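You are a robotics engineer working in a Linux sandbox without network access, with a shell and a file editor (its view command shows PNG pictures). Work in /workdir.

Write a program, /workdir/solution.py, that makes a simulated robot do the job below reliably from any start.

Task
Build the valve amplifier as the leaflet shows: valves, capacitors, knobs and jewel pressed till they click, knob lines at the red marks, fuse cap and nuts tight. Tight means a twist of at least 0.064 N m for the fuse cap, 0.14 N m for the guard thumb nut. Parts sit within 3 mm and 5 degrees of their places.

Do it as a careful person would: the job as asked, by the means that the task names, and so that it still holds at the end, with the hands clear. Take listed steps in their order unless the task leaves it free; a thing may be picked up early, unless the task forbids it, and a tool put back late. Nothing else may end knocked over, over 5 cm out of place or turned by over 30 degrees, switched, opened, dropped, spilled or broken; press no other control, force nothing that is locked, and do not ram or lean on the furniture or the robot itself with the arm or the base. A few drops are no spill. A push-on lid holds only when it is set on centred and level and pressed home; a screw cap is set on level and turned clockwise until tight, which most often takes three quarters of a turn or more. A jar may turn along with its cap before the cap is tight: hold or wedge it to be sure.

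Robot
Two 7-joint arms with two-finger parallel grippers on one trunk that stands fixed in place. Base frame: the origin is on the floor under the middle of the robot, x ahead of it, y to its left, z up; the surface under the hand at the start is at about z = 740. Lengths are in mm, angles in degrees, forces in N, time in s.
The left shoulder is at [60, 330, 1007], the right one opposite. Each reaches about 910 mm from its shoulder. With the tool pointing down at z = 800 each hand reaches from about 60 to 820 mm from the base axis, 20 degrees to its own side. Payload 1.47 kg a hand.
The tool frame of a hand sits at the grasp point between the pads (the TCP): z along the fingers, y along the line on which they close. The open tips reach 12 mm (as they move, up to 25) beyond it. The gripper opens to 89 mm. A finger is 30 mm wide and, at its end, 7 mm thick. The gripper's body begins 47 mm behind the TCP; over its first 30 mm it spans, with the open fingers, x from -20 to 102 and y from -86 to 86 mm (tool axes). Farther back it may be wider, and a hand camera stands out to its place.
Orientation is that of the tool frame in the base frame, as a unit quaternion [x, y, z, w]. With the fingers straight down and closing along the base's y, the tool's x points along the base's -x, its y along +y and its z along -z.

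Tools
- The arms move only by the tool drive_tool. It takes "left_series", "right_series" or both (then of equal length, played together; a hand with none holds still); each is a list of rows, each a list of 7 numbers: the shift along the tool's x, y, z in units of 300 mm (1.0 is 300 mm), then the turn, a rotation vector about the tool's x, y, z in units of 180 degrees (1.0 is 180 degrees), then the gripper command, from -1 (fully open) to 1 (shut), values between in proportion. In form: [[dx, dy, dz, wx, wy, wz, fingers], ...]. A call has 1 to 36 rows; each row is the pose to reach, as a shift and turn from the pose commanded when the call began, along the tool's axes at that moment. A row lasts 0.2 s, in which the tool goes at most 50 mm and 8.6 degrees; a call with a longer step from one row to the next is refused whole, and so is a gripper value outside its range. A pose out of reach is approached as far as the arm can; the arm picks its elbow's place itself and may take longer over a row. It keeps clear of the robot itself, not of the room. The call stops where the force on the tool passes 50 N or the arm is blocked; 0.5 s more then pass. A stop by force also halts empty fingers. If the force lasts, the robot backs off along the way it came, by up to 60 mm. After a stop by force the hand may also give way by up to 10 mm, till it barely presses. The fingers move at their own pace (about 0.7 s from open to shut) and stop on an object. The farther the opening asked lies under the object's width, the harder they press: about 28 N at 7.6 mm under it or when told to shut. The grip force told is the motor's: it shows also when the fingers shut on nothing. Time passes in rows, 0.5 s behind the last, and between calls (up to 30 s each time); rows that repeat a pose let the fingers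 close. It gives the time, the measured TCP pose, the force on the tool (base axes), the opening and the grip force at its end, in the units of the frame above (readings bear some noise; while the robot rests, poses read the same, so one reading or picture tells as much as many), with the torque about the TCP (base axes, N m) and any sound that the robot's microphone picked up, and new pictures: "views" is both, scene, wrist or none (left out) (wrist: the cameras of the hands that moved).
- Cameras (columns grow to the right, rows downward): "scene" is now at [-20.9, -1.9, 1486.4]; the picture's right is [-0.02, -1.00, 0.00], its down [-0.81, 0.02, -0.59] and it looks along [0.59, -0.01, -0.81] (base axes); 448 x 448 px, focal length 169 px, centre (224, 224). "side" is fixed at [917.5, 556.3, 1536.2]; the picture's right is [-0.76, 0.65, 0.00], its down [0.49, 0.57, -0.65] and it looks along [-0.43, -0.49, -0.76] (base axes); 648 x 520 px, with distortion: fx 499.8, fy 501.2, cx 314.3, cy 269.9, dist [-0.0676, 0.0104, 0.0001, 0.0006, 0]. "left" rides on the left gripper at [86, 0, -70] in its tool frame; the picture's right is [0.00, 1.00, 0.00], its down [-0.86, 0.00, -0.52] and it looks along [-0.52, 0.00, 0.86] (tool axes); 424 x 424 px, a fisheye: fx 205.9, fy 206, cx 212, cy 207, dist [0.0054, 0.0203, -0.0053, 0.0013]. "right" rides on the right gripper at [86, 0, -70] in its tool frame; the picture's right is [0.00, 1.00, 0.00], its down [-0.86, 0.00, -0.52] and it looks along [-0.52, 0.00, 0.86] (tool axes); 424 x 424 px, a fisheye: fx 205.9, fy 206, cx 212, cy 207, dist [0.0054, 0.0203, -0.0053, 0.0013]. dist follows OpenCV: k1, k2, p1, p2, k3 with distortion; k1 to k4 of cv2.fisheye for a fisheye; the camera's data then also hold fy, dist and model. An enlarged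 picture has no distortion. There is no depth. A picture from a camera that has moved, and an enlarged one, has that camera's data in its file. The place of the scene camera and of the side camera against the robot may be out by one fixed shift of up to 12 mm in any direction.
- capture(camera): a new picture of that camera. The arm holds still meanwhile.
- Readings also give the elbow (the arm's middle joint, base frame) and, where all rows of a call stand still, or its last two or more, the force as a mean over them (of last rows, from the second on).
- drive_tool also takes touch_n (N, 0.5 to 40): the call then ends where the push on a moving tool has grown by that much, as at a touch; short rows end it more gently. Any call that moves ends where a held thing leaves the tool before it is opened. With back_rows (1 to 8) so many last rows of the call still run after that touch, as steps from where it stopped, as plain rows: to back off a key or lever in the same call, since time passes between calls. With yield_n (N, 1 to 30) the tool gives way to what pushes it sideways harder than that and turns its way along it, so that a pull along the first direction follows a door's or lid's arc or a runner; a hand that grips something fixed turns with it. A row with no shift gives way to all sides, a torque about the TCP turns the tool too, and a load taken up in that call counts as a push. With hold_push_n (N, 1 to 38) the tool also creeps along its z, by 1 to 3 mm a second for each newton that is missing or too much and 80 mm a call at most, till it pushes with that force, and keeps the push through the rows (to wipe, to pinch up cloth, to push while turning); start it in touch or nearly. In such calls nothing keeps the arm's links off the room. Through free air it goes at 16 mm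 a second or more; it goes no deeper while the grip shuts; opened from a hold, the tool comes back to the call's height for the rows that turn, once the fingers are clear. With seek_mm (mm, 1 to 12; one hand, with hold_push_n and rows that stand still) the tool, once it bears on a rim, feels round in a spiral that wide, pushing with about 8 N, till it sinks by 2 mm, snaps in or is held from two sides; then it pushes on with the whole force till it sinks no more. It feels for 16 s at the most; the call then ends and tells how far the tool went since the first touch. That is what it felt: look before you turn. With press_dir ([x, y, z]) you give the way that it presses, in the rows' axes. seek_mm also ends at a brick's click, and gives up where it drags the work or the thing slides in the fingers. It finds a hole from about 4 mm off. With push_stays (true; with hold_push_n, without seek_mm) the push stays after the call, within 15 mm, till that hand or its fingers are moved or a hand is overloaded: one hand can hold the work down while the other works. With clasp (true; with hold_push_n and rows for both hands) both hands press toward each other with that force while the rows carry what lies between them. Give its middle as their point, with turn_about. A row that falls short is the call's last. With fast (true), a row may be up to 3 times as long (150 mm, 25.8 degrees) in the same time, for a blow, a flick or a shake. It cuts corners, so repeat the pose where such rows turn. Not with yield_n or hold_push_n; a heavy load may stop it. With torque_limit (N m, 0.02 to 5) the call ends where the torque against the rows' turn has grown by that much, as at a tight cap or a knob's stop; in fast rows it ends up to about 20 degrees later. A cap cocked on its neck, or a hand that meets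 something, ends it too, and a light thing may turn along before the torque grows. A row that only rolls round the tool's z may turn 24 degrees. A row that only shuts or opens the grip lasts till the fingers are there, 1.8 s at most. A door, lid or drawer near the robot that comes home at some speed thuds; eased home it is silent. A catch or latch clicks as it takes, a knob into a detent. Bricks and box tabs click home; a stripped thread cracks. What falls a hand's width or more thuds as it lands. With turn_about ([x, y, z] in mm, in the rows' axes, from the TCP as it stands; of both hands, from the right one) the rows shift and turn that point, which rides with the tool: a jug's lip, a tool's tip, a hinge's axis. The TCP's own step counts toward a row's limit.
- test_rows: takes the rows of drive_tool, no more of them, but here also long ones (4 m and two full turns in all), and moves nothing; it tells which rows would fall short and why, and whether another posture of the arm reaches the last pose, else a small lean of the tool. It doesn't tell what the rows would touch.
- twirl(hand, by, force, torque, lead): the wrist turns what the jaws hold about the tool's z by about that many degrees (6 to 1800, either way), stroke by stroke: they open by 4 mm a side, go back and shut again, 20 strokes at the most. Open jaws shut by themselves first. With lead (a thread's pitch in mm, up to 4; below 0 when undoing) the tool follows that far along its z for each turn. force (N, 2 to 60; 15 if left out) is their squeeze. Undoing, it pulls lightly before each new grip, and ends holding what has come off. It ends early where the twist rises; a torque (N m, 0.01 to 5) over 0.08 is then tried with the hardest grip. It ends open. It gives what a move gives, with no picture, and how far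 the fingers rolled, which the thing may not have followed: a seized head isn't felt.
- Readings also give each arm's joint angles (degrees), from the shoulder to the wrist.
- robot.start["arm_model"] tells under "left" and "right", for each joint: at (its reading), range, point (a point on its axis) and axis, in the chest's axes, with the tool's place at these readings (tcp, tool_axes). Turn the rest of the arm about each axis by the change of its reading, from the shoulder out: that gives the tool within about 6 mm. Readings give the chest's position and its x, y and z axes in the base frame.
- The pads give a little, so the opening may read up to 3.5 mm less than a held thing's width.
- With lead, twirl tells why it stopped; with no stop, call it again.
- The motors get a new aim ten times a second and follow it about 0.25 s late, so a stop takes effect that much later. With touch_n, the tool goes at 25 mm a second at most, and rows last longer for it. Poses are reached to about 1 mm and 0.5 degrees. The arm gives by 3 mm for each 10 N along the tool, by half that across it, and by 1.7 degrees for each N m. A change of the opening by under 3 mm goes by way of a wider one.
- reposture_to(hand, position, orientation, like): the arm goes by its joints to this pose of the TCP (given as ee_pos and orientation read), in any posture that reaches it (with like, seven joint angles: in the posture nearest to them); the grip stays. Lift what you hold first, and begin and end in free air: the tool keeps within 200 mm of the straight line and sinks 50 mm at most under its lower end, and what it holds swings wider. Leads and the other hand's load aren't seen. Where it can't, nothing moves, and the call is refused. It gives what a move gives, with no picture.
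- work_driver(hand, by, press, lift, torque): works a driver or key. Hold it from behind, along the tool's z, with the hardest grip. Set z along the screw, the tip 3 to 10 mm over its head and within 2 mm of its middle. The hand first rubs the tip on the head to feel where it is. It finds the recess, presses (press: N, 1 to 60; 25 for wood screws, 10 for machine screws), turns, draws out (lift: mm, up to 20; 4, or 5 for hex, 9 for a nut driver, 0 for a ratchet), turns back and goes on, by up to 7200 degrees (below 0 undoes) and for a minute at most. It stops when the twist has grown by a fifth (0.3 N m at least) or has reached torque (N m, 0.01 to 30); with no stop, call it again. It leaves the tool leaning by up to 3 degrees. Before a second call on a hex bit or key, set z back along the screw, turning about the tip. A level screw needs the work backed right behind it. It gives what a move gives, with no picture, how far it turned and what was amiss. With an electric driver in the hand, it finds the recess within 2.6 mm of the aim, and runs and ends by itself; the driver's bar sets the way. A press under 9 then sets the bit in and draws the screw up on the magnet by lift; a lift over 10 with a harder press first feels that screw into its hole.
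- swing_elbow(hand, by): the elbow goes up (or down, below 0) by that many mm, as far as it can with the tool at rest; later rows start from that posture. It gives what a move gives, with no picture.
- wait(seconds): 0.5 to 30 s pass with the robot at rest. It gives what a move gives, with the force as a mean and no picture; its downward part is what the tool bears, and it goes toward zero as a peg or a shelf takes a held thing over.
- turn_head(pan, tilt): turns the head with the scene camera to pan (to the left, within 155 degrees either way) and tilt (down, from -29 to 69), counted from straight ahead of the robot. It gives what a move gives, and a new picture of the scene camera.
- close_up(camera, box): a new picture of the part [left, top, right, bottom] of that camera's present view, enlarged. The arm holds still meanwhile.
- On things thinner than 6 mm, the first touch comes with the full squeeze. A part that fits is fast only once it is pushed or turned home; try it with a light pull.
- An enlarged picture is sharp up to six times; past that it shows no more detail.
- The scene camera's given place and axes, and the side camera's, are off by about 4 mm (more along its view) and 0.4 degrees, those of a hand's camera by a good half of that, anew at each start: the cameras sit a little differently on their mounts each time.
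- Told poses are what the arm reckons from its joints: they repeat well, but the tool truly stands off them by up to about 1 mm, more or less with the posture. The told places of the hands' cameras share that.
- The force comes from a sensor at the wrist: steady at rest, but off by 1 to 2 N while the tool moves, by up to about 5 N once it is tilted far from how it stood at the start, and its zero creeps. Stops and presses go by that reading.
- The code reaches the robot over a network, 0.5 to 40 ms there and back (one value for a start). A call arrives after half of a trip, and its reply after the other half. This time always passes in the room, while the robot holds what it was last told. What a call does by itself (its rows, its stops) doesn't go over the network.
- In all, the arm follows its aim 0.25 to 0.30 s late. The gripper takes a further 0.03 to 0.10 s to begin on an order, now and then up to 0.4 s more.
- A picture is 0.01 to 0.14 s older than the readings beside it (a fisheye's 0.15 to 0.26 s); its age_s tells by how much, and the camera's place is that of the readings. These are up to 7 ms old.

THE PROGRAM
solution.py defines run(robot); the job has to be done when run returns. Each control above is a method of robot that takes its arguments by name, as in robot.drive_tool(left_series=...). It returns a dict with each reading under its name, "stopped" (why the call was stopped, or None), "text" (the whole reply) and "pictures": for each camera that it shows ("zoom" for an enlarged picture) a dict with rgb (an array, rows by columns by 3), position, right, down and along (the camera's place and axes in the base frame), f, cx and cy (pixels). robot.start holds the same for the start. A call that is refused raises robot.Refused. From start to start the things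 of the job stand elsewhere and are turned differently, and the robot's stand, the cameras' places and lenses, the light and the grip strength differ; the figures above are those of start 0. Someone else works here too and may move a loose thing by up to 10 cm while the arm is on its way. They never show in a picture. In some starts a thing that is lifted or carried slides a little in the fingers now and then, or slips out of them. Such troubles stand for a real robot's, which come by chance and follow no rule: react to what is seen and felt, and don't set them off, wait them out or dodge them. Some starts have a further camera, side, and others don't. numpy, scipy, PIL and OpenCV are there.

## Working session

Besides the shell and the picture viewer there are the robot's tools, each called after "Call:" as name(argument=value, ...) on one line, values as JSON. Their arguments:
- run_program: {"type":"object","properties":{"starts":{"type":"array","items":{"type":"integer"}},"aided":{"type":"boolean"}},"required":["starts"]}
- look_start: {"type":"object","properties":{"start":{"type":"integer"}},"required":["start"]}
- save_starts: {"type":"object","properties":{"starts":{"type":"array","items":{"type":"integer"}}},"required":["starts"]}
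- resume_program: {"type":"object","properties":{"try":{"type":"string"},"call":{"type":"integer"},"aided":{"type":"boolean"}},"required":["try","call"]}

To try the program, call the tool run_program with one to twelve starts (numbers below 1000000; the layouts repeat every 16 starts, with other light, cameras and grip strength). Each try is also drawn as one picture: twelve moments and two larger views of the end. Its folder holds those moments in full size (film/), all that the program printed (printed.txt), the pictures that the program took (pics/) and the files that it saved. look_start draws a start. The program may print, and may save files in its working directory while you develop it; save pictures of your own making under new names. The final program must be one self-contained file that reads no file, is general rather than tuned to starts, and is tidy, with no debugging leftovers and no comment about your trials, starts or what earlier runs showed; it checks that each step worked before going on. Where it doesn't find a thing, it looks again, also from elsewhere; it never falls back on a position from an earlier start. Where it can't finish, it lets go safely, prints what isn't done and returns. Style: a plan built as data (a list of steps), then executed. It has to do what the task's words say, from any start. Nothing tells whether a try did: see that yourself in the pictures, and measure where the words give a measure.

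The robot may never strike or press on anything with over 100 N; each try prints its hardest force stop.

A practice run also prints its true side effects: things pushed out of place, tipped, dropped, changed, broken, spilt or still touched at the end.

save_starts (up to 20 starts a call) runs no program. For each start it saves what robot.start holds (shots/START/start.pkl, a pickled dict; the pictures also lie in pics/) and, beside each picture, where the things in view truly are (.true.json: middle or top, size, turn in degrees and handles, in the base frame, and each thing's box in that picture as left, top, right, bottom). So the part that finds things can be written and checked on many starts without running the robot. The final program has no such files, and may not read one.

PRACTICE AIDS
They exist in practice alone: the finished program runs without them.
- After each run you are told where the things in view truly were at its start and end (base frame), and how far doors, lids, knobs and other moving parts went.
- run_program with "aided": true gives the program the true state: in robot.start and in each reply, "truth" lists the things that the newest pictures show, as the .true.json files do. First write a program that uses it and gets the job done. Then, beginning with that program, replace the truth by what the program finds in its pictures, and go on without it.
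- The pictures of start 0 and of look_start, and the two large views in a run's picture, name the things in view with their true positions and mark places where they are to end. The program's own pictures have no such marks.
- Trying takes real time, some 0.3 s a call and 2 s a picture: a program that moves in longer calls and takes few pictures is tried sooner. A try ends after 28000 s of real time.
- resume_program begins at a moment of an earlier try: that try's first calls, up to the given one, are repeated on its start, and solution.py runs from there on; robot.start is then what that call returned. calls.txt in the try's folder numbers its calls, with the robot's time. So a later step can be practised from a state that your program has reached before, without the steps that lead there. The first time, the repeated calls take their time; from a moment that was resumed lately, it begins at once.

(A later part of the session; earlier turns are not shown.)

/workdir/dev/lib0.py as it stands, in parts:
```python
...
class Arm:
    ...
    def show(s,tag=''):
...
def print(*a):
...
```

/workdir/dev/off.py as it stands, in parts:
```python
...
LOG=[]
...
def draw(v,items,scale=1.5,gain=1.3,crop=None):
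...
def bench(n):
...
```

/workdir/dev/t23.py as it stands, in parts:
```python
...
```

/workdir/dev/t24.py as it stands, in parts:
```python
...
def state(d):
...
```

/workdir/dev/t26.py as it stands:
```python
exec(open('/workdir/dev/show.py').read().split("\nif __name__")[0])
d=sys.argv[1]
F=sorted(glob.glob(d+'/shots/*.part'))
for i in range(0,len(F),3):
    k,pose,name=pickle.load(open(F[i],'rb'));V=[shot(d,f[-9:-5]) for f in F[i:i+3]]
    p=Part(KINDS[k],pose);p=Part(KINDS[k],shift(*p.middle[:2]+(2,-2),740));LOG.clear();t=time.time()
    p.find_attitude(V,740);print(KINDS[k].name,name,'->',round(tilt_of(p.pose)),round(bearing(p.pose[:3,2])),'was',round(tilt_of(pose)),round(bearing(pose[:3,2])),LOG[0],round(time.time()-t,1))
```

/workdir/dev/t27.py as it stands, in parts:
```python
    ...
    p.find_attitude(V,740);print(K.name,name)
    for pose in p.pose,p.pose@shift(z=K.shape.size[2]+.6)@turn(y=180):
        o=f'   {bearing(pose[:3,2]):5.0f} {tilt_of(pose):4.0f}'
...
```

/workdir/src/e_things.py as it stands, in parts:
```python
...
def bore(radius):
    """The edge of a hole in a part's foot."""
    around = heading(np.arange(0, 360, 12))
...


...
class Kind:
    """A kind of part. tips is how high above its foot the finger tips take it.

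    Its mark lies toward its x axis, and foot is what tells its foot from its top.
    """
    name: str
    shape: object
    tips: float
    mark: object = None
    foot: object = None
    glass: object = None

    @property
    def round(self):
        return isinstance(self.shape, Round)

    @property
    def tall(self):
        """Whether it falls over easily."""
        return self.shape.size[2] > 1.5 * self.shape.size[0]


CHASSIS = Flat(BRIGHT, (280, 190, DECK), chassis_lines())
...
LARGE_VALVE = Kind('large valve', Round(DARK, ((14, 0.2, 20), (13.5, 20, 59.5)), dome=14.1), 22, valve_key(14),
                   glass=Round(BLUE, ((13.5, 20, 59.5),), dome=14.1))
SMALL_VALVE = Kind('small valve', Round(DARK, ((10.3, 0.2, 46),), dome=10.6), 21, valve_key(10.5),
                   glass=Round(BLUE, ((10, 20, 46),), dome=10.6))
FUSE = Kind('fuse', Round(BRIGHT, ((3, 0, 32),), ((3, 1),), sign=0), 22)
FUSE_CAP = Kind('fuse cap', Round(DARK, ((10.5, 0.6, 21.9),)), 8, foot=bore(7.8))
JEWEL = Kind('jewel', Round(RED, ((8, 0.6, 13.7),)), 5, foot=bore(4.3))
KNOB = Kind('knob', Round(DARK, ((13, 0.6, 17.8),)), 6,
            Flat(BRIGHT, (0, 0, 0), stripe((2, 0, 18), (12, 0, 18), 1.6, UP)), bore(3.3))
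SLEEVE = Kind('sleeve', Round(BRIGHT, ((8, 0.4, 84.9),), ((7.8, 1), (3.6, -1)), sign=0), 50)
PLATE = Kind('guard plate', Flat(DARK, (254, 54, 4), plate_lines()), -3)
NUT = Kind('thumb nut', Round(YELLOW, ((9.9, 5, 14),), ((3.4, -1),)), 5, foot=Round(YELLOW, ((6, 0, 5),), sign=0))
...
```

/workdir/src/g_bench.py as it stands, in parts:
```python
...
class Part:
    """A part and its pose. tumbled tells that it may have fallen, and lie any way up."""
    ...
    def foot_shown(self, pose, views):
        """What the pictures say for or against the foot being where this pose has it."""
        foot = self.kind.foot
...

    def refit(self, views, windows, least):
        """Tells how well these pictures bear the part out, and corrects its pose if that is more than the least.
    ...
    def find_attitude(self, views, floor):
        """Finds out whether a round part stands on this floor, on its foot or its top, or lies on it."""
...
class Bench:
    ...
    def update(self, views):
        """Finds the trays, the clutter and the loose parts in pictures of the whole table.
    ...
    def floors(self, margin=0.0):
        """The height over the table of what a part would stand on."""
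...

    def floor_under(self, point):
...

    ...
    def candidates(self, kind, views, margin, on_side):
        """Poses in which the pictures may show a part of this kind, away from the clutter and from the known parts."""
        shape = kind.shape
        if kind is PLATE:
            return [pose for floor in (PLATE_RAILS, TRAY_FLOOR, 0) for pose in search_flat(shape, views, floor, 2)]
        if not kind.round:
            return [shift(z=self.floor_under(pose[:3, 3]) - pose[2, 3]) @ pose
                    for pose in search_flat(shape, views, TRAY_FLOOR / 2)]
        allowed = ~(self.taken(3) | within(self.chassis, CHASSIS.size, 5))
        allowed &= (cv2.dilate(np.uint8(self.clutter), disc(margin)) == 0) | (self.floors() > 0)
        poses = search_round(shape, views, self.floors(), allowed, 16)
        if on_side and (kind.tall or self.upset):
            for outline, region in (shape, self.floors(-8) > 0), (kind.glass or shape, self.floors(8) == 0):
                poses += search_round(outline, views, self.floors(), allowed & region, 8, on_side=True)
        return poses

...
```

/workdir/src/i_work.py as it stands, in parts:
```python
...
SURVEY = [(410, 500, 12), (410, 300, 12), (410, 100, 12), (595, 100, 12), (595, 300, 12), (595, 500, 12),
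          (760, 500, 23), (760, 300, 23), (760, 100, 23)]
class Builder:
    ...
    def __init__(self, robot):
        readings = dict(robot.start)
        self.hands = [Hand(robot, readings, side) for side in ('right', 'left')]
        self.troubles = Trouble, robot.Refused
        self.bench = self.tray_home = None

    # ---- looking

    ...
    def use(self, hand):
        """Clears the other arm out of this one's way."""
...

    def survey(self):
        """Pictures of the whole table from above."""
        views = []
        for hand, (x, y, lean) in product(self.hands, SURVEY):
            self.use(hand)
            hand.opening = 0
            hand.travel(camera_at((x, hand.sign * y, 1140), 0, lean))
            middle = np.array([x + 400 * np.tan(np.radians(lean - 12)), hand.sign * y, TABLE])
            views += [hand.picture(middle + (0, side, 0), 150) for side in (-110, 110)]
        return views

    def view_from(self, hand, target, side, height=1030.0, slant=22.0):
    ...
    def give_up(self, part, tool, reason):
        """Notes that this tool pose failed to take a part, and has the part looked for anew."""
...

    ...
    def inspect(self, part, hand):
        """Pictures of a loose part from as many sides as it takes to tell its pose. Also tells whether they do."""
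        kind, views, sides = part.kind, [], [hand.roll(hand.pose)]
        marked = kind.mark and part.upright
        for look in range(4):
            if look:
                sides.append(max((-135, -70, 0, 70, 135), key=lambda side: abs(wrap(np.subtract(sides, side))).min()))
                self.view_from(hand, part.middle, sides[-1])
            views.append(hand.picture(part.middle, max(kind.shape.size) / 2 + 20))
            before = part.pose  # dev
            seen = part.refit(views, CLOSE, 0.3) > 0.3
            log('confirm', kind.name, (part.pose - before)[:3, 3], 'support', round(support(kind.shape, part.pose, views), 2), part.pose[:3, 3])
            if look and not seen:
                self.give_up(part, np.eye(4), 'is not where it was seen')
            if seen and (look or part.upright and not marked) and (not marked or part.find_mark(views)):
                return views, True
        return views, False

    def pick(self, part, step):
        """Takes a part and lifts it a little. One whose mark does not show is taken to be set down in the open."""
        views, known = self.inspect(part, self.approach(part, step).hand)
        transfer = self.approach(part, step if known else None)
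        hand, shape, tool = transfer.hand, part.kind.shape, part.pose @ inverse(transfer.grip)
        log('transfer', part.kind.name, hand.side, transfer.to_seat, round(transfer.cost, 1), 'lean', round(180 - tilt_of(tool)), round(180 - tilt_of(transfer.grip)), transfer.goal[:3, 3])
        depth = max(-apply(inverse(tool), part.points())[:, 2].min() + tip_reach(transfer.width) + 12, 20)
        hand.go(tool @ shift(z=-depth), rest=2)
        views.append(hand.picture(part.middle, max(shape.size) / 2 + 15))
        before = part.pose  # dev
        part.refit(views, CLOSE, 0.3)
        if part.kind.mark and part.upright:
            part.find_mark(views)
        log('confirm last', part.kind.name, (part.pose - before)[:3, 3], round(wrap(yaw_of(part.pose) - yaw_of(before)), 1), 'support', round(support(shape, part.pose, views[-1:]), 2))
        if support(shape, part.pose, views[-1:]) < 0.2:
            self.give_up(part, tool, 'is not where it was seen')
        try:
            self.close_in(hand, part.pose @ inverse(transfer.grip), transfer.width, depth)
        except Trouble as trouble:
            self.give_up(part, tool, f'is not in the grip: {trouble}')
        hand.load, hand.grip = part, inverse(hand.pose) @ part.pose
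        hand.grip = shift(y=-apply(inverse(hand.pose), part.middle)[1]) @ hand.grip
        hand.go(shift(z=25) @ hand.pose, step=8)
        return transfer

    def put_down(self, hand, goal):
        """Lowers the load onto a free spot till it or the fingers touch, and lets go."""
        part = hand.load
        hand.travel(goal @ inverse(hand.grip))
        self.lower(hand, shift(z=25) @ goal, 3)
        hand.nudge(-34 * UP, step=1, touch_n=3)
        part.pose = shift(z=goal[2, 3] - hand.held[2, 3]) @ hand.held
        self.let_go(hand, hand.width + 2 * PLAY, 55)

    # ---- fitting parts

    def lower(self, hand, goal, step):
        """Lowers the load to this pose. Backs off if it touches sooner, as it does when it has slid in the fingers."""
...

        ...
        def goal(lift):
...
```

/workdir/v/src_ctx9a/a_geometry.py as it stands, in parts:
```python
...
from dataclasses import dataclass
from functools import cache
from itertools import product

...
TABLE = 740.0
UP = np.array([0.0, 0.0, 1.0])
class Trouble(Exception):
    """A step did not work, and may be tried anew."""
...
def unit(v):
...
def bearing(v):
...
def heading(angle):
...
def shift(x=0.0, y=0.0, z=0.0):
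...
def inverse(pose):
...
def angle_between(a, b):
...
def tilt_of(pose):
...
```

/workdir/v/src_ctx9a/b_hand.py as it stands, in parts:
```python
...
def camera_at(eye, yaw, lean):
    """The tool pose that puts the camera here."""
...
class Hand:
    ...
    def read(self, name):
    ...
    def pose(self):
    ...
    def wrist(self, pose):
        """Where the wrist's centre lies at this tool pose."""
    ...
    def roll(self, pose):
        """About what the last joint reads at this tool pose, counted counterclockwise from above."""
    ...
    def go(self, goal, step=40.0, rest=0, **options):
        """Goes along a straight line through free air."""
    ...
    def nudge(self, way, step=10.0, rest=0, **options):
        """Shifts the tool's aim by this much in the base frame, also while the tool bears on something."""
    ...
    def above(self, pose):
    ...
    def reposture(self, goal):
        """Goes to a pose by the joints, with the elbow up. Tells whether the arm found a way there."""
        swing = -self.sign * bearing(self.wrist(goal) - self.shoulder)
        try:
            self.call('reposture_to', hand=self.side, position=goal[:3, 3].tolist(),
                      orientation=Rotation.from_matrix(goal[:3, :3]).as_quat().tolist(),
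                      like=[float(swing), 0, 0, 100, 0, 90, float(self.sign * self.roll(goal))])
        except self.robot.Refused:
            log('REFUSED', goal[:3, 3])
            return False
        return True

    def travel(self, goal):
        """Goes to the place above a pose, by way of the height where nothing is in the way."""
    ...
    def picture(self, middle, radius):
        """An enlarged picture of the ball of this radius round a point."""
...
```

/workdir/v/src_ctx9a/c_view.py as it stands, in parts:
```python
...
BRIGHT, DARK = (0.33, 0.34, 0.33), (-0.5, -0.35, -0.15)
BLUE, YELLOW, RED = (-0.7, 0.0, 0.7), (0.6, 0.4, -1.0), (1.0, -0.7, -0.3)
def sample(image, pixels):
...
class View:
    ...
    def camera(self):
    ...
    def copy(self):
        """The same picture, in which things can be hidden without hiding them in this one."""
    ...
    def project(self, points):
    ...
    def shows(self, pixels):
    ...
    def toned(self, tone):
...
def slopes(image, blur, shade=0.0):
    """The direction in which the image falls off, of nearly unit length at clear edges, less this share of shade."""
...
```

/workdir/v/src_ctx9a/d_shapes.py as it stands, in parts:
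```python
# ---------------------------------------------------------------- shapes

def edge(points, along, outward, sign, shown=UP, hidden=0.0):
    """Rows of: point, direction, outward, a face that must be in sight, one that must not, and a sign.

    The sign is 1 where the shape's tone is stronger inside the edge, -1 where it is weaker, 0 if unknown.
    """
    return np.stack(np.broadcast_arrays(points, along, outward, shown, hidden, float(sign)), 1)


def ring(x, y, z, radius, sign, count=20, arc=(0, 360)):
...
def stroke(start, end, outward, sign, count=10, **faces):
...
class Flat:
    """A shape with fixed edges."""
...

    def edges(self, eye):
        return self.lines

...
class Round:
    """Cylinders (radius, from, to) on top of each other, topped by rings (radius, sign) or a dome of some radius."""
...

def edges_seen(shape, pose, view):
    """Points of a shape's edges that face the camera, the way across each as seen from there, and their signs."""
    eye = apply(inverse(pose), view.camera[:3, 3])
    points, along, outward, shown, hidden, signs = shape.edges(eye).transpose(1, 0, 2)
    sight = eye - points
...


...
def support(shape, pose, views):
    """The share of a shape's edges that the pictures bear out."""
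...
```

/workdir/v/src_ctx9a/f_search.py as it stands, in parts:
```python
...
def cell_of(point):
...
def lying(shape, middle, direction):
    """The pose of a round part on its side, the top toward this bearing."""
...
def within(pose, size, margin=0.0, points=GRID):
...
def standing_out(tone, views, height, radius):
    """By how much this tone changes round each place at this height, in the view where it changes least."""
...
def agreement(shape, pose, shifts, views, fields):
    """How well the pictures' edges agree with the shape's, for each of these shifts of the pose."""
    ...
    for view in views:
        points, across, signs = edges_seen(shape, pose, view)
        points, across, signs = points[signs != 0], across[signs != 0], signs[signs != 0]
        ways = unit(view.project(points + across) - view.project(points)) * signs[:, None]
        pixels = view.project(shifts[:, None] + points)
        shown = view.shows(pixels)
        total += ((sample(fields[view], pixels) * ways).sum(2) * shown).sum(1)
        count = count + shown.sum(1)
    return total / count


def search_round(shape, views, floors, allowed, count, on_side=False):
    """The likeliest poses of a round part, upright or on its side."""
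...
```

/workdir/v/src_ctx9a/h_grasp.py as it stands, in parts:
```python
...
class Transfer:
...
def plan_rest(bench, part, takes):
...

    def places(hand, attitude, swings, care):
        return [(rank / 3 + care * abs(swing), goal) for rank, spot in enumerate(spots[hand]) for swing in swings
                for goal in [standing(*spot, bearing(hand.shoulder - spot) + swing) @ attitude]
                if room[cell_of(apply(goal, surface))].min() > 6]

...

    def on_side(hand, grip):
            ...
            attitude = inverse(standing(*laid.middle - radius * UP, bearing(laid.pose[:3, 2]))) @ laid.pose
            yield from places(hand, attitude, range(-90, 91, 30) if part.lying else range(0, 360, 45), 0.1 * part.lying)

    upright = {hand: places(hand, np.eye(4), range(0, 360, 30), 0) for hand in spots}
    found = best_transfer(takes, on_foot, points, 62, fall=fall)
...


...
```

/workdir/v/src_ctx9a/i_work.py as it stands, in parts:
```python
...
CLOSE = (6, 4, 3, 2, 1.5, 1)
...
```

View /workdir/v/show.png

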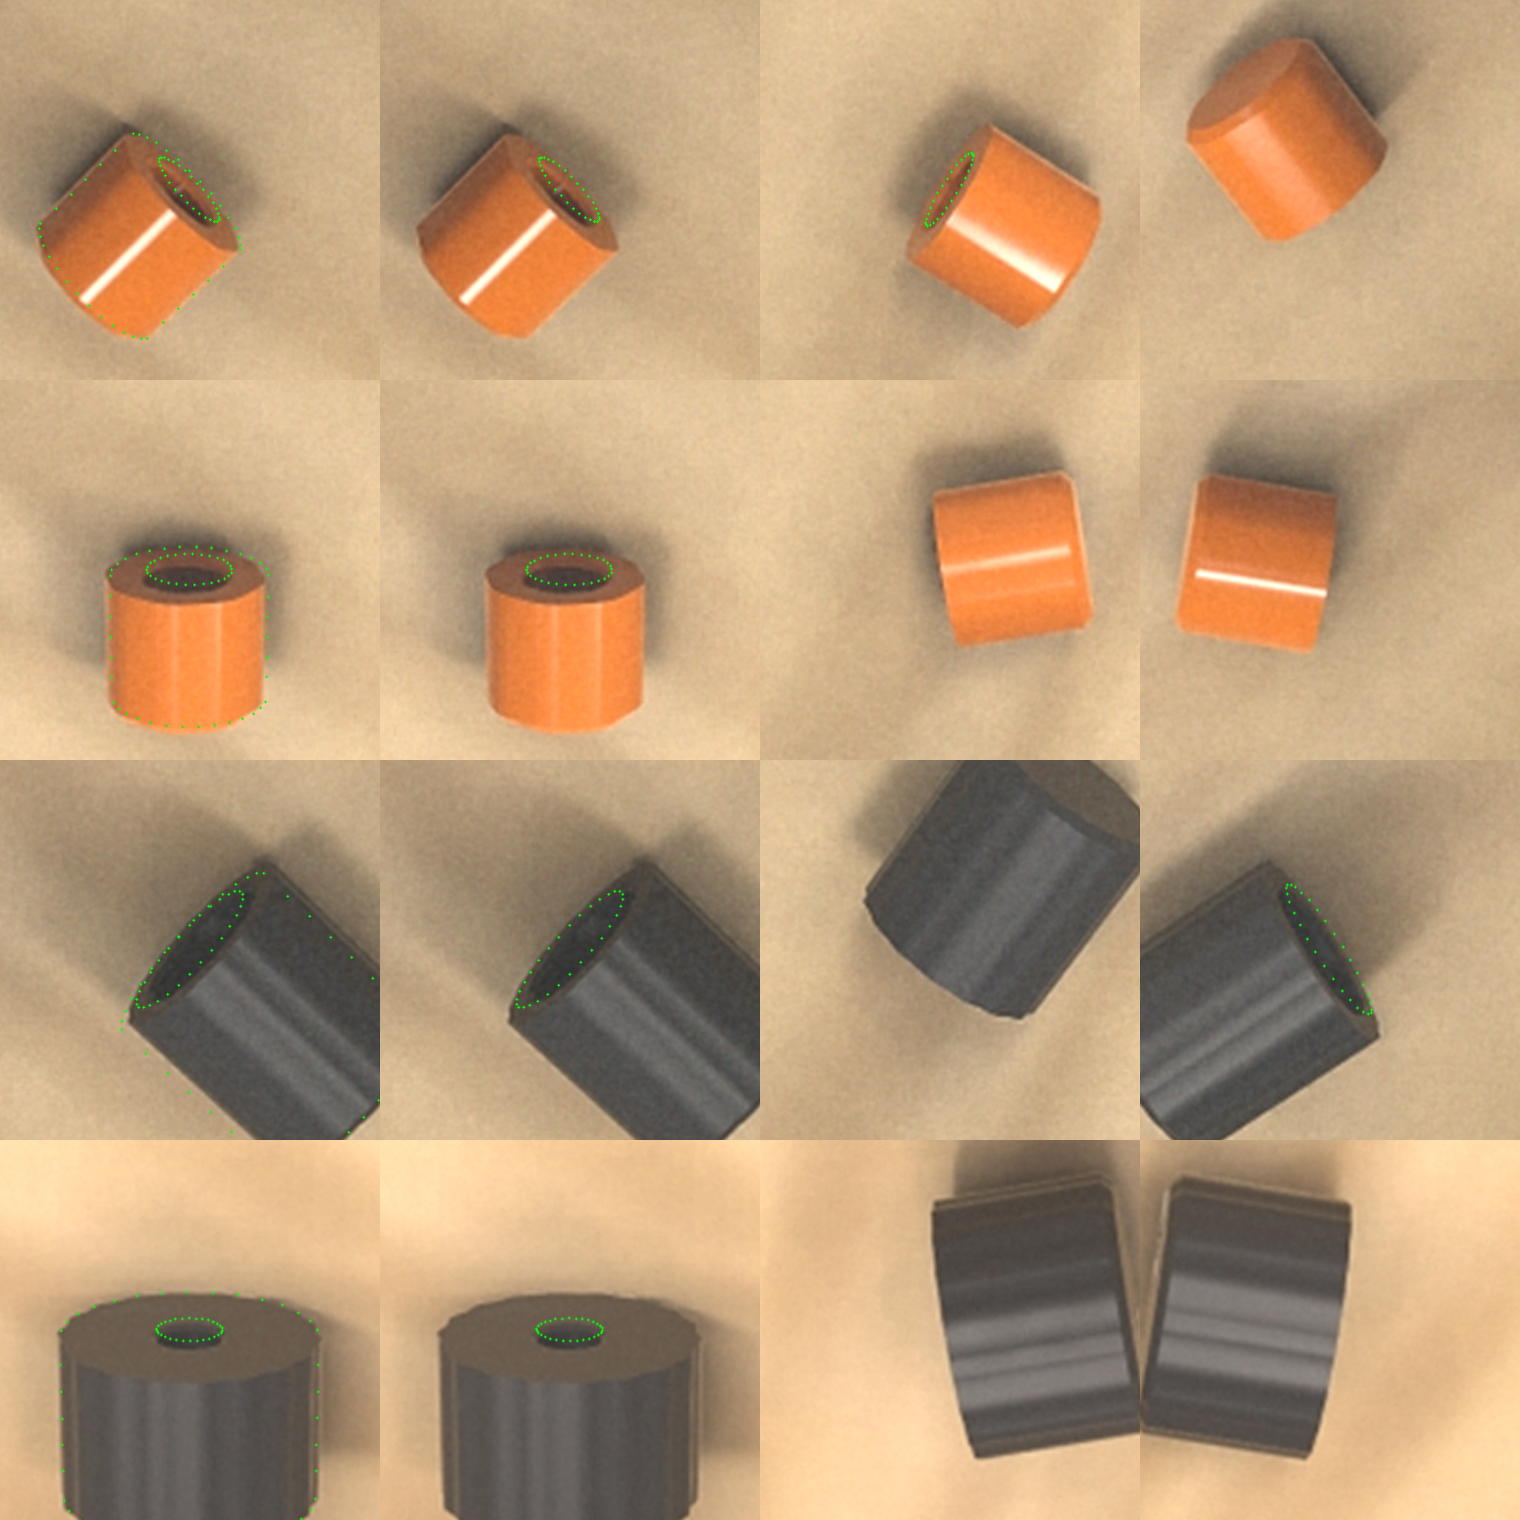

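```bash
cd /workdir && python3 - <<'E'
def sub(f,a,b,n=1):
    s=open(f).read();assert s.count(a)==n,(f,a,s.count(a));open(f,'w').write(s.replace(a,b))
sub('src/e_things.py',"edge(radius * around, np.cross","edge(radius * around + 0.7 * UP, np.cross")
sub('src/e_things.py',"bore(7.6)","bore(7.8)")
sub('src/g_bench.py','''        facing = [view for view in views if foot and edges_seen(foot, pose, view)[2].size]
        return support(foot, pose, facing) - 0.2 if facing else 0.0
''','''        if isinstance(foot, Flat):
            views = [view for view in views if unit(pose[:3, 3] - view.camera[:3, 3]) @ pose[:3, 2] > 0.15]
        return support(foot, pose, views) - 0.2 if foot and views else 0.0
''')
E
sed -i 's/@turn(y=180):/@turn(y=180):/' dev/t27.py; python3 dev/t27.py runs/033_start40; python3 dev/t26.py runs/033_start40
```

```text
jewel side
     170   90 | e0.24 0.47 0.48 0.50 0.47 0.37 | e0.18 0.64 0.63 0.59 0.52 0.48
     -10   90 | e0.28 0.03 0.04 0.04 0.02 0.03
jewel inverted
     -28   90 | e0.03 0.42 0.42 0.39 0.36 0.35 | e0.04 0.33 0.32 0.30 0.30 0.32
     152   90 | e0.34 0.07 0.10 0.11 0.13 0.18
jewel side2
    -147   89 | e0.32 0.58 0.61 0.60 0.53 0.46
      33   91 | e0.05 0.43 0.43 0.43 0.42 0.42 | e0.07 0.22 0.21 0.21 0.20 0.20
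jewel upright
      39    0
    -141  180 | e0.93 0.01 0.01 0.01 0.01 0.01 | e0.93 0.00 0.00 0.00 0.00 0.00 | e0.93 0.02 0.02 0.02 0.02 0.02
fuse cap side
    -101   90 | e0.22 0.34 0.36 0.37 0.39 0.41 | e0.17 0.51 0.54 0.56 0.56 0.54
      79   90 | e0.27 0.05 0.06 0.07 0.10 0.13
fuse cap inverted
      61  180 | e0.93 0.36 0.57 0.68 0.63 0.44 | e0.93 0.39 0.54 0.62 0.57 0.42 | e0.93 0.38 0.46 0.49 0.47 0.40
    -119    0
knob side
    -113   90 | e0.23 0.61 0.68 0.72 0.71 0.66 | e0.19 0.65 0.68 0.70 0.66 0.61
      67   90 | e0.27 0.08 0.09 0.08 0.08 0.09
knob inverted
     -18   90 | e0.04 0.31 0.31 0.29 0.27 0.27 | e0.02 0.25 0.26 0.26 0.27 0.28
     162   90 | e0.34 0.09 0.08 0.09 0.10 0.10
knob side2
    -158   90 | e0.34 0.58 0.66 0.68 0.64 0.54
      22   90 | e0.04 0.39 0.38 0.39 0.41 0.43 | e0.03 0.48 0.48 0.48 0.47 0.48
knob upright
       1   90 | e0.13 0.00 0.00 0.00 0.00 0.00
    -179   90 | e0.32 0.00 0.00 0.00 0.00 0.00
jewel side -> 90 170 was 90 169 attitudes 0.38+0.00@0 0.38+0.00@0 0.37-0.18@180 0.72+0.43@90 0.62+0.41@91 0.59-0.00@90 0.62+0.03@90 0.29-0.10@88 0.72+0.38@90 0.5
jewel inverted -> 90 -28 was 91 -28 attitudes 0.47+0.00@0 0.47+0.00@0 0.45-0.17@180 0.68+0.00@90 0.39-0.02@99 0.41-0.05@81 0.42+0.01@80 0.65+0.00@92 0.70+0.00@90 0.5
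jewel side2 -> 89 -147 was 91 -146 attitudes 0.44+0.00@0 0.44+0.00@0 0.42-0.14@180 0.60+0.40@89 0.64+0.30@90 0.63+0.28@90 0.40+0.03@99 0.44-0.01@80 0.42-0.10@99 0.5
jewel upright -> 0 39 was 0 130 attitudes 0.78+0.00@0 0.78+0.00@0 0.73-0.19@180 0.38+0.01@90 0.41-0.09@90 0.43-0.04@90 0.41-0.04@90 0.37-0.01@90 0.40+0.00@90 0.6
fuse cap side -> 90 -101 was 90 -101 attitudes 0.25+0.00@0 0.25+0.00@0 0.24-0.08@180 0.30+0.04@101 0.17+0.08@90 0.63+0.33@90 0.63+0.33@90 0.49-0.10@89 0.21-0.02@90 0.5
fuse cap inverted -> 180 61 was 180 179 attitudes 0.78+0.00@0 0.78+0.00@0 0.72+0.52@180 0.31+0.03@90 0.32+0.10@90 0.30+0.03@90 0.27+0.08@90 0.32+0.08@90 0.30+0.08@90 0.6
knob side -> 90 -113 was 90 -114 attitudes 0.29+0.00@0 0.29+0.00@0 0.29-0.12@180 0.34-0.14@90 0.71+0.49@91 0.77+0.61@90 0.78+0.61@90 0.36-0.12@90 0.36-0.14@90 0.6
knob inverted -> 90 -18 was 90 -19 attitudes 0.26+0.00@0 0.26+0.00@0 0.15-0.10@180 0.73+0.00@90 0.20-0.12@90 0.10-0.13@90 0.19-0.17@84 0.19-0.14@90 0.27+0.00@90 0.6
knob side2 -> 90 -158 was 90 -159 attitudes 0.37+0.00@0 0.37+0.00@0 0.36-0.09@180 0.75+0.48@90 0.74+0.48@90 0.69+0.00@90 0.25-0.10@90 0.25-0.10@90 0.24-0.15@90 0.6
knob upright -> 90 1 was 28 -126 attitudes 0.00+0.00@0 0.00+0.00@0 0.01-0.20@180 0.00+0.00@90 0.00+0.00@90 0.00-0.20@90 0.00-0.20@90 0.00-0.20@90 0.00-0.20@90 0.6
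```

```bash
cd /workdir && python3 - <<'E'
def sub(f,a,b,n=1):
    s=open(f).read();assert s.count(a)==n,(f,a,s.count(a));open(f,'w').write(s.replace(a,b))
f='src/i_work.py'
sub(f,'''        kind, views, sides = part.kind, [], [hand.roll(hand.pose)]
        marked = kind.mark and part.upright
        for look in range(4):
''','''        kind, views, sides = part.kind, [], [hand.roll(hand.pose)]
        for look in range(4):
''')
sub(f,'''            before = part.pose  # dev
            seen = part.refit(views, CLOSE, 0.3) > 0.3
''','''            if part.tumbled and look < 2:
                continue
            if part.tumbled:
                part.find_attitude(views, self.bench.floor_under(part.middle))
            before = part.pose  # dev
            seen, marked = part.refit(views, CLOSE, 0.3) > 0.3, kind.mark and part.upright
''')
sub(f,'''            self.give_up(part, tool, 'is not where it was seen')
        try:
''','''            self.give_up(part, tool, 'is not where it was seen')
        if angle_between(part.pose @ inverse(transfer.grip), tool) > 30:
            raise Trouble(f'the {part.kind.name} faces another way than it seemed to')
        try:
''')
sub(f,'''        hand.travel(goal @ inverse(hand.grip))
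        self.lower(hand, shift(z=25) @ goal, 3)
        hand.nudge(-34 * UP, step=1, touch_n=3)
''','''        hand.travel(goal @ inverse(hand.grip))
        hand.go(shift(z=60) @ goal @ inverse(hand.grip), step=25)
        self.lower(hand, shift(z=25) @ goal, 3)
        hand.nudge(-34 * UP, step=1, touch_n=3)
        if np.linalg.norm((hand.held - goal)[:3, 3]) > 30:
            raise Trouble(f'the {part.kind.name} does not get down to its spot')
''')
sub(f,'''        """Pictures of the whole table from above."""
        views = []
        for hand, (x, y, lean) in product(self.hands, SURVEY):
            self.use(hand)
            hand.opening = 0
            hand.travel(camera_at((x, hand.sign * y, 1140), 0, lean))
            middle = np.array([x + 400 * np.tan(np.radians(lean - 12)), hand.sign * y, TABLE])
            views += [hand.picture(middle + (0, side, 0), 150) for side in (-110, 110)]
        return views
''','''        """Pictures of the whole table from above, each time from other places. After a fall its near edge is added."""
        views, aside = [], next(self.survey_shifts)
        for hand, (x, y, lean) in product(self.hands, SURVEY):
            self.use(hand)
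            hand.opening = 0
            hand.travel(camera_at((x, hand.sign * y + aside, 1140), 0, lean))
            rows = [x + 400 * np.tan(np.radians(lean - 12))]
            if self.bench and self.bench.upset and x == SURVEY[0][0]:
                rows.append(x - 150)
            views += [hand.picture((row, hand.sign * y + aside + side, TABLE), 150)
                      for row, side in product(rows, (-110, 110))]
        return views
''')
sub(f,'''        self.bench = self.tray_home = None
''','''        self.bench = self.tray_home = None
        self.survey_shifts = cycle((0, 50, -50))
''')
sub('src/a_geometry.py','from itertools import product','from itertools import cycle, product')
f='src/b_hand.py'
sub(f,'''        swing = -self.sign * bearing(self.wrist(goal) - self.shoulder)
''','''        out = bearing(self.wrist(goal) - self.shoulder)
        bend = 80 - 1.8 * np.degrees(np.arcsin(goal[:3, 2] @ heading(out)))
''')
sub(f,"like=[float(swing), 0, 0, 100, 0, 90, float(self.sign * self.roll(goal))])","like=np.array([-self.sign * out, 0, 0, 100, 0, bend, self.sign * self.roll(goal)]).tolist())")
f='src/h_grasp.py'
sub(f,"yield from places(hand, attitude, range(-90, 91, 30) if part.lying else range(0, 360, 45), 0.1 * part.lying)","yield from places(hand, attitude, 0.1)")
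sub(f,'''    def places(hand, attitude, swings, care):
        return [(rank / 3 + care * abs(swing), goal) for rank, spot in enumerate(spots[hand]) for swing in swings
''','''    def places(hand, attitude, care):
        return [(rank / 3 + care * abs(swing), goal)
                for (rank, spot), swing in product(enumerate(spots[hand]), range(-180, 180, 30))
''')
sub(f,"places(hand, np.eye(4), range(0, 360, 30), 0)","places(hand, np.eye(4), 0)")
E
grep -n "def plan_rest" -A28 src/h_grasp.py
cat > dev/t29.py <<'E'
# one missing part at a time
exec(open('/workdir/dev/t24.py').read().split("\nif __name__")[0])
for d in sys.argv[1:]:
    V=survey(d);b=state(d);t=time.time();LOG.clear();b.update([v.copy() for v in V]);print(d,round(time.time()-t),'s')
    for l in LOG:
        if l.startswith('found') or l.startswith('cands'): print('  ',l)
E
python3 dev/t29.py runs/030_start40 > v/o1.txt & python3 dev/t29.py runs/031_start43 runs/032_start41 > v/o2.txt; wait; cat v/o1.txt v/o2.txt
```

```text
126:def plan_rest(bench, part, takes):
127-    """The best way to stand a part on a free spot, or else to lay it there."""
128-    room, points, surface = bench.free(), bench.obstacles(part), part.kind.shape.surface()
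129-    radius, fall = part.kind.shape.size[0] / 2, 0 if part.kind.tall else 12
130-    spots = {hand: free_spots(room, hand, part) for hand in {take[1] for take in takes}}
131-
132-    def places(hand, attitude, care):
133-        return [(rank / 3 + care * abs(swing), goal)
134-                for (rank, spot), swing in product(enumerate(spots[hand]), range(-180, 180, 30))
135-                for goal in [standing(*spot, bearing(hand.shoulder - spot) + swing) @ attitude]
136-                if room[cell_of(apply(goal, surface))].min() > 6]
137-
138-    def on_foot(hand, _):
139-        return upright[hand]
140-
141-    def on_side(hand, grip):
142-        for quarter in (0,) if part.lying else (-90, 90):
143-            laid = Part(part.kind, part.pose @ inverse(grip) @ turn(y=quarter) @ grip)
144-            attitude = inverse(standing(*laid.middle - radius * UP, bearing(laid.pose[:3, 2]))) @ laid.pose
145-            yield from places(hand, attitude, 0.1)
146-
147-    upright = {hand: places(hand, np.eye(4), 0) for hand in spots}
148-    found = best_transfer(takes, on_foot, points, 62, fall=fall)
149-    return found if found or part.upright else best_transfer(takes, on_side, points, 180, fall=fall)
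150-
151-
152-def plan_transfer(bench, hands, part, step=None):
153-    """The best way to bring a part to a step's seat; failing that, to a free spot."""
154-    takes, found = takes_of(bench, hands, part), None
runs/030_start40 349 s
   cands knob 0.36 0.85[474 169 749]0 0.41[621 323 759]90 0.41[620 323 759]90 0.41[475 169 750]111
   found knob 0.85 [474.48 169.42 748.87] up 0
   cands fuse cap 0.36 0.47[593 -69 751]0 0.43[574 168 751]90 0.43[574 168 751]0 0.42[574 168 751]90
   found fuse cap 0.47 [593.3  -68.96 750.96] up 0
   cands jewel 0.36 0.59[572 168 748]90 0.59[572 168 748]90 0.48[573 168 748]90 0.44[572 169 748]90
   found jewel 0.59 [572.04 168.36 748.03] lying 90
   cands thumb nut 0.36 0.38[554  68 797]88 0.35[540  69 799]90 0.29[ 405 -591  750]90 0.27[426 564 750]90
   cands sleeve 0.36 0.32[1024  308  763]88 0.30[459 129 782]0 0.30[ 678 -183  754]90 0.28[ 654 -387  754]90
   cands fuse 0.36 0.53[421 557 756]0 0.47[498 116 792]90 0.46[773 -85 756]0 0.45[435  94 792]90
   found fuse 0.53 [420.9  556.57 755.98] up 0
   cands thumb nut 0.25 0.38[554  68 797]88 0.35[546  66 800]88 0.28[ 409 -594  750]90 0.27[427 565 750]90
   found thumb nut 0.28 [ 409.46 -593.51  749.9 ] lying 90
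   cands sleeve 0.25 0.32[1024  308  763]88 0.30[462 128 782]0 0.30[ 678 -184  754]90 0.28[ 655 -386  754]90
   found sleeve 0.32 [1023.55  307.78  762.72] lying 88
runs/031_start43 359 s
   cands knob 0.36 0.83[ 525 -123  749]0 0.54[ 913 -165  749]0 0.45[849 527 753]90 0.44[588  69 798]0
   found knob 0.83 [ 524.63 -122.88  748.85] up 0
   cands fuse cap 0.36 0.77[588  71 800]90 0.77[588  71 799]90 0.56[516  32 800]0 0.45[588  70 800]90
   found fuse cap 0.77 [588.31  70.51 799.5 ] lying 90
   cands thumb nut 0.36 0.64[500 297 750]90 0.61[500 297 750]90 0.45[500 293 750]90 0.43[500 295 747]0
   found thumb nut 0.64 [499.97 296.87 750.02] lying 90
   cands sleeve 0.36 0.35[600  12 797]90 0.31[900 237 782]0 0.31[546  33 797]90 0.30[918 216 748]90
   cands large valve 0.36 0.73[ 913 -165  777]0 0.42[542  36 803]90 0.38[655 472 760]90 0.35[ 645 -288  760]90
   found large valve 0.73 [ 913.32 -165.12  776.83] up 0
   cands small valve 0.36 0.71[516  32 817]0 0.48[657 481 756]90 0.47[604  65 799]90 0.45[ 855 -138  756]90
   found small valve 0.71 [515.78  32.   817.28] up 0
   cands sleeve 0.25 0.35[600  13 797]90 0.31[899 238 782]0 0.31[545  30 797]90 0.30[917 216 748]90
   found sleeve 0.35 [599.66  12.62 797.  ] lying 90
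runs/032_start41 165 s
   cands capacitor 0.36 0.63[ 538 -148  752]90 0.62[ 538 -148  752]90 0.62[ 538 -148  752]90 0.54[ 538 -148  753]91
   found capacitor 0.63 [ 538.36 -147.77  752.41] lying 90
   cands knob 0.36 0.51[321  64 753]90 0.50[ 431 -189  757]84 0.50[321  64 753]90 0.50[ 431 -189  757]84
   found knob 0.51 [320.63  63.69 752.99] lying 90
   cands jewel 0.36 0.84[654 -52 748]90 0.84[654 -52 748]90 0.66[653 -52 748]90 0.66[653 -52 748]90
   found jewel 0.84 [653.61 -51.72 748.02] lying 90
   cands thumb nut 0.36 0.50[489 126 750]90 0.39[487 125 750]90 0.37[486 125 750]90 0.35[489 129 750]90
   found thumb nut 0.5 [488.98 126.14 749.91] lying 90
   cands large valve 0.36 0.61[ 426 -216  753]90 0.54[ 412 -131  826]0 0.52[ 426 -216  753]88 0.43[ 429 -200  753]90
   found large valve 0.61 [ 426.14 -215.75  753.48] lying 90
   cands small valve 0.36 0.72[329  80 750]90 0.72[329  80 750]90 0.68[329  81 749]95 0.68[329  81 749]95
   found small valve 0.72 [328.76  80.41 749.98] lying 90
```

```bash
cd /workdir && python3 - <<'E'
def sub(f,a,b,n=1):
    s=open(f).read();assert s.count(a)==n,(f,a,s.count(a));open(f,'w').write(s.replace(a,b))
f='src/f_search.py'
sub(f,'''        points, across, signs = points[signs != 0], across[signs != 0], signs[signs != 0]
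        ways = unit(view.project(points + across) - view.project(points)) * signs[:, None]
        pixels = view.project(shifts[:, None] + points)
        shown = view.shows(pixels)
        total += ((sample(fields[view], pixels) * ways).sum(2) * shown).sum(1)
''','''        if tilt_of(pose) < 30:
            points, across, signs = points[signs != 0], across[signs != 0], signs[signs != 0]
        ways = unit(view.project(points + across) - view.project(points))
        pixels = view.project(shifts[:, None] + points)
        shown, fall = view.shows(pixels), (sample(fields[view], pixels) * ways).sum(2)
        total += (np.where(signs, fall * signs, abs(fall) - 0.2) * shown).sum(1)
''')
E
cat > dev/t30.py <<'E'
exec(open('/workdir/dev/t24.py').read().split("\nif __name__")[0])
import cProfile,pstats
d='runs/030_start40';V=survey(d);b=state(d)
b.parts+=[Part(KNOB,shift(474.5,169.4,740)),Part(JEWEL,lying(JEWEL.shape,(593,-69,748),0)),Part(FUSE_CAP,shift(200,700,740),True),Part(NUT,lying(NUT.shape,(573,167,750),0),True),Part(SLEEVE,shift(200,650,740),True)]
b.parts[-4].seated=True
LOG.clear();pr=cProfile.Profile();pr.enable();b.update(V);pr.disable();print(*LOG,sep='\n');pstats.Stats(pr).sort_stats('cumtime').print_stats(18)
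E
OMP_NUM_THREADS=1 OPENBLAS_NUM_THREADS=1 python3 dev/t30.py | cut -c1-150; uptime; ps aux --sort=-%cpu | head -4 | cut -c1-150
```

```text
cands fuse 0.36 0.68[277 121 753]88 0.53[421 557 756]0 0.50[440  96 792]90 0.50[373  73 792]90
found fuse 0.68 [276.6  121.05 753.35] lying 88
         42106626 function calls (42103839 primitive calls) in 47.067 seconds

   Ordered by: cumulative time
   List reduced from 307 to 18 due to restriction <18>

   ncalls  tottime  percall  cumtime  percall filename:lineno(function)
        1    0.001    0.001   47.067   47.067 src/g_bench.py:105(update)
       24    0.001    0.000   42.945    1.789 src/g_bench.py:195(find)
    47046    1.577    0.000   31.145    0.001 src/d_shapes.py:112(edges_seen)
        5    0.179    0.036   25.222    5.044 src/f_search.py:101(search_round)
    45318    2.478    0.000   24.649    0.001 src/d_shapes.py:87(edges)
     5973    1.177    0.000   21.972    0.004 src/f_search.py:86(agreement)
        1    0.004    0.004   19.679   19.679 src/g_bench.py:164(candidates)
       53    0.002    0.000   17.833    0.336 src/g_bench.py:43(refit)
    23940    0.482    0.000   16.477    0.001 src/d_shapes.py:123(match_edges)
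      107    0.729    0.007   14.279    0.133 src/d_shapes.py:144(fit)
   317046    0.645    0.000   11.019    0.000 src/d_shapes.py:3(edge)
    90636    0.295    0.000    7.711    0.000 src/d_shapes.py:16(stroke)
        1    0.001    0.001    5.860    5.860 src/g_bench.py:180(candidates_on_deck)
    45138    0.337    0.000    5.141    0.000 src/d_shapes.py:11(ring)


 08:16:40 up 13:31,  0 users,  load average: 1.04, 1.65, 1.10
USER       PID %CPU %MEM    VSZ   RSS TTY      STAT START   TIME COMMAND
root      4300  0.4  0.0      0     0 ?        I    Dec23   2:05 [kdamond.0]
root         1  0.3  0.3  66536 14252 ?        S<Ll Dec23   2:57 /process_api --firecracker-init --addr 0.0.0.0:2024 --max-ws-buffer-size 32768 --bloc
```

```bash
cd /workdir && cat > dev/t31.py <<'E'
exec(open('/workdir/dev/t24.py').read().split("\nif __name__")[0])
d='runs/030_start40';V=survey(d);b=state(d)
p=Part(FUSE,lying(FUSE.shape,(422,566,743),90));print(p.refit(V,CLOSE,0),p.middle,bearing(p.pose[:3,2]))
near=[v for v in V if v.shows(v.project(p.middle[None]))[0]]
shape=FUSE.shape
fields = {view: slopes(view.toned(shape.tone), 1.5 * view.f / (view.camera[2, 3] - TABLE), 0.9) for view in V}
print(agreement(shape,p.pose,np.array([(x,0,0) for x in np.arange(-4,4.1,1)]),near,fields))
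print(standing_out(shape.tone,V,3+3,6)[cell_of(p.middle)])
allowed=(b.floors(8)==0)&~within(b.chassis,CHASSIS.size,5)
for q in search_round(shape,V,b.floors(),allowed,8,True):
    r=Part(FUSE,q);n=[v for v in V if v.shows(v.project(r.middle[None]))[0]];print(r.middle,round(bearing(q[:3,2])),agreement(shape,q,np.zeros((1,3)),n,fields),r.refit(V,CLOSE,0))
cv2.imwrite('v/show.png',np.hstack([draw(v,[(shape,p.pose)],scale=4,crop=300) for v in near]))
E
OMP_NUM_THREADS=1 OPENBLAS_NUM_THREADS=1 python3 dev/t31.py
```

```text
0.4495609050871171 [421.64 568.87 742.99] 90.84925607519186
[0.16 0.2  0.24 0.26 0.34 0.27 0.27 0.24 0.2 ]
0.5383699536323547
[273. 123. 743.] -135 [0.38] 0.6802448965795285
[ 786. -111.  743.] 0 [0.37] 0.38781938582540815
[273. 129. 743.] -165 [0.36] 0.6828024336846348
[ 795. -111.  743.] 90 [0.35] 0.5145167818979454
[ 786. -120.  743.] 15 [0.34] 0.44847245340237063
[786.   9. 743.] 0 [0.35] 0.4421275552433422
[786. -78. 743.] 0 [0.34] 0.4148562562410554
[786. -87. 743.] -15 [0.34] 0.4508451794154396
```

View /workdir/v/show.png

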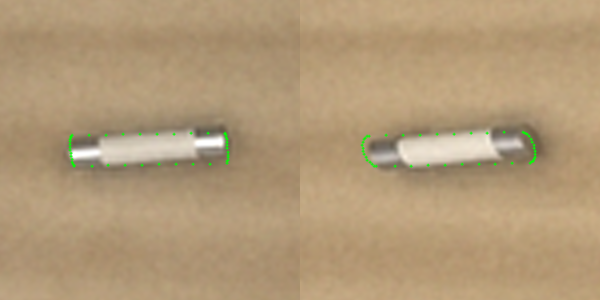

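```bash
cd /workdir && python3 - <<'E'
def sub(f,a,b,n=1):
    s=open(f).read();assert s.count(a)==n,(f,a,s.count(a));open(f,'w').write(s.replace(a,b))
f='src/d_shapes.py'
sub(f,'''    return np.stack(np.broadcast_arrays(points, along, outward, shown, hidden, float(sign)), 1)
''','''    rows = np.empty((len(points), 6, 3))
    for column, values in enumerate((points, along, outward, shown, hidden, sign)):
        rows[:, column] = values
    return rows
''')
sub(f,'''# ---------------------------------------------------------------- shapes
''','''# ---------------------------------------------------------------- shapes

AROUND = heading(np.arange(0, 360, 12))
ALONG = np.cross(UP, AROUND)

''')
s=open(f).read();a=s.index("    def edges(self, eye):\n        (foot, low, _)");b=s.index("def edges_seen")
s=s[:a]+'''    @cached_property
    def lines(self):
        """The edges that stay in their place from wherever they are seen."""
        (foot, low, _), (head, _, top) = self.sections[0], self.sections[-1]
        found = [ring(0, 0, top, radius, sign) for radius, sign in self.rings]
        for radius, z, face in ((foot, low, -UP), (head, top, UP))[:1 if self.dome else 2]:
            for shown, hidden in ((face, AROUND), (AROUND, face)):
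                found.append(edge(radius * AROUND + z * UP, ALONG, AROUND + face, self.sign, shown, hidden))
        return np.concatenate(found)

    def edges(self, eye):
        found, top = [self.lines], self.sections[-1][2]
        for radius, start, end in self.sections:
            grazing = np.degrees(np.arccos(radius / max(np.hypot(*eye[:2]), radius)))
            for outward in heading(bearing(eye) + np.array([-grazing, grazing])) if grazing > 30 else ():
                found.append(stroke(radius * outward + start * UP, radius * outward + end * UP, outward, self.sign,
                                    int((end - start) / 6) + 3, shown=unit(eye - end * UP)))
            if end < top:
                found.append(edge(radius * AROUND + end * UP, ALONG, UP, self.sign, AROUND - 0.3 * unit(eye)))
        if self.dome:
            sight, sine = unit(eye - top * UP), self.dome / np.linalg.norm(eye - top * UP)
            across = unit(np.cross(sight, UP + 1e-3))
            normals = sine * sight + np.sqrt(1 - sine ** 2) * AROUND @ [across, np.cross(sight, across), sight]
            normals = normals[normals[:, 2] > 0]
            along = unit(np.cross(sight, normals))
            found.append(edge(top * UP + self.dome * normals, along, normals, self.sign, sight))
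        return np.concatenate(found)


'''+s[b:];open(f,'w').write(s)
sub('src/a_geometry.py','from functools import cache','from functools import cache, cached_property')
f='src/e_things.py'
sub(f,'''    around = heading(np.arange(0, 360, 12))
    return Flat(BRIGHT, (0, 0, 0), edge(radius * around + 0.7 * UP, np.cross(UP, around), around, -1, shown=-UP))''','''    return Flat(BRIGHT, (0, 0, 0), edge(radius * AROUND + 0.7 * UP, ALONG, AROUND, -1, shown=-UP))''')
sub(f,"    glass: object = None","    on_wood: object = None")
sub(f,"glass=Round","on_wood=Round",2)
sub(f,"    Its mark lies toward its x axis, and foot is what tells its foot from its top.\n","    Its mark lies toward its x axis, foot is what tells its foot from its top, and on_wood what shows on the table.\n")
sub(f,"((3, 1),), sign=0), 22)","((3, 1),), sign=0), 22, on_wood=Round(BLUE, ((3, 0, 32),)))")
sub(f,"(3.6, -1)), sign=0), 50)","(3.6, -1)), sign=0), 50,\n              on_wood=Round(BLUE, ((8, 0, 85),)))")
sub('src/g_bench.py',"kind.glass or shape","kind.on_wood or shape")
E
cat >> dev/t31.py <<'E'
print('on wood')
for K in FUSE,SLEEVE:
  for q in search_round(K.on_wood,V,b.floors(),allowed,8,True):
    r=Part(K,q);print(K.name,r.middle,round(bearing(q[:3,2])),round(r.refit(V,CLOSE,0),2),round(support(K.on_wood,r.pose,V),2),r.middle)
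E
time OMP_NUM_THREADS=1 OPENBLAS_NUM_THREADS=1 python3 dev/t31.py
```

```text
0.449560905087117 [421.64 568.87 742.99] 90.84925607519185
[0.16 0.2  0.24 0.26 0.34 0.27 0.27 0.24 0.2 ]
0.5383699536323547
[273. 123. 743.] -135 [0.38] 0.6802448965795284
[ 786. -111.  743.] 0 [0.37] 0.3878193858254082
[273. 129. 743.] -165 [0.36] 0.6828024336846348
[ 795. -111.  743.] 90 [0.35] 0.5145167818979453
[ 786. -120.  743.] 15 [0.34] 0.44847245340237063
[786.   9. 743.] 0 [0.35] 0.4421275552433422
[786. -78. 743.] 0 [0.34] 0.4148562562410553
[786. -87. 743.] -15 [0.34] 0.4508451794154396
on wood
fuse [ 522. -681.  743.] 90 0.55 0.47 [ 521.33 -681.91  742.99]
fuse [ 522. -681.  743.] -90 0.55 0.47 [ 521.33 -681.91  742.99]
fuse [ 561. -681.  743.] 90 0.61 0.41 [ 561.92 -681.66  742.99]
fuse [ 561. -681.  743.] -90 0.61 0.41 [ 561.92 -681.66  742.99]
fuse [ 558. -636.  743.] 90 0.47 0.31 [ 557.63 -635.42  742.99]
fuse [ 558. -636.  743.] -90 0.47 0.31 [ 557.63 -635.42  742.99]
fuse [ 339. -603.  743.] 90 0.54 0.24 [ 340.67 -601.78  743.  ]
fuse [ 339. -603.  743.] -90 0.54 0.24 [ 340.67 -601.78  743.  ]
sleeve [ 558.05 -642.    748.  ] 180 0.3 0.38 [ 558.78 -642.88  748.  ]
sleeve [ 557.95 -642.    748.  ] 0 0.3 0.38 [ 558.79 -642.86  748.  ]
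sleeve [ 557.95 -624.    748.  ] 0 0.34 0.37 [ 559.56 -625.32  748.  ]
sleeve [ 558.05 -624.    748.  ] 180 0.33 0.37 [ 559.55 -625.29  748.  ]
sleeve [ 351.   -707.95  748.  ] -90 0.32 0.16 [ 350.4  -704.98  748.  ]
sleeve [ 351.   -708.05  748.  ] 90 0.31 0.16 [ 350.4  -704.96  748.  ]
sleeve [ 557.95 -618.01  748.  ] 15 0.32 0.1 [ 555.57 -619.66  748.  ]
sleeve [ 558.05 -617.99  748.  ] -165 0.32 0.1 [ 555.58 -619.87  748.  ]
real	0m26.357s
user	0m25.847s
sys	0m0.544s
```

```bash
cd /workdir && python3 - <<'E'
def sub(f,a,b,n=1):
    s=open(f).read();assert s.count(a)==n,(f,a,s.count(a));open(f,'w').write(s.replace(a,b))
f='src/d_shapes.py'
sub(f,'''                found.append(edge(radius * AROUND + z * UP, ALONG, AROUND + face, self.sign, shown, hidden))
''','''                rim = edge(radius * AROUND + z * UP, ALONG, AROUND + face, self.sign, shown, hidden)
                found.append(rim[::3 if radius < 4 else 1])
''')
E
cat > dev/t31.py <<'E'
exec(open('/workdir/dev/t24.py').read().split("\nif __name__")[0])
d='runs/030_start40';V=survey(d);b=state(d)
b.parts+=[Part(KNOB,shift(474.5,169.4,740)),Part(JEWEL,lying(JEWEL.shape,(593,-69,748),0),True),Part(FUSE_CAP,shift(200,700,740),True),Part(NUT,lying(NUT.shape,(573,167,750),0),True),Part(SLEEVE,lying(SLEEVE.shape,(261,101,748),45),True)]
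t=time.time();LOG.clear();b.update(V);print(*LOG,time.time()-t,sep='\n')
p=Part(FUSE,lying(FUSE.shape,(422,566,743),90));print(p.refit(V,CLOSE,0),support(FUSE.on_wood,p.pose,V),p.middle,bearing(p.pose[:3,2]))
E
export OMP_NUM_THREADS=1 OPENBLAS_NUM_THREADS=1; python3 dev/t31.py & python3 dev/t2.py 16 17 18 19; wait
```

```text
cands fuse 0.36 0.51[421 557 756]0 0.50[773 -85 756]0 0.42[379 -20 805]0 0.40[631 315 762]0
found fuse 0.51 [420.87 556.54 755.99] up 0
19.89039158821106
0.4526726964434315 0.5318468911965444 [421.7  568.73 743.  ] 91.0029964787106Traceback (most recent call last):
  File "/workdir/dev/t2.py", line 6, in <module>
    d=[span(p.middle,t['centre']) for t in T];t=T[np.argmin(d)];s=float(l.split(p.kind.name)[1].split()[0])
                                                                        ~~~~~~~~~~~~~~~~~~~~^^^
IndexError: list index out of range
```

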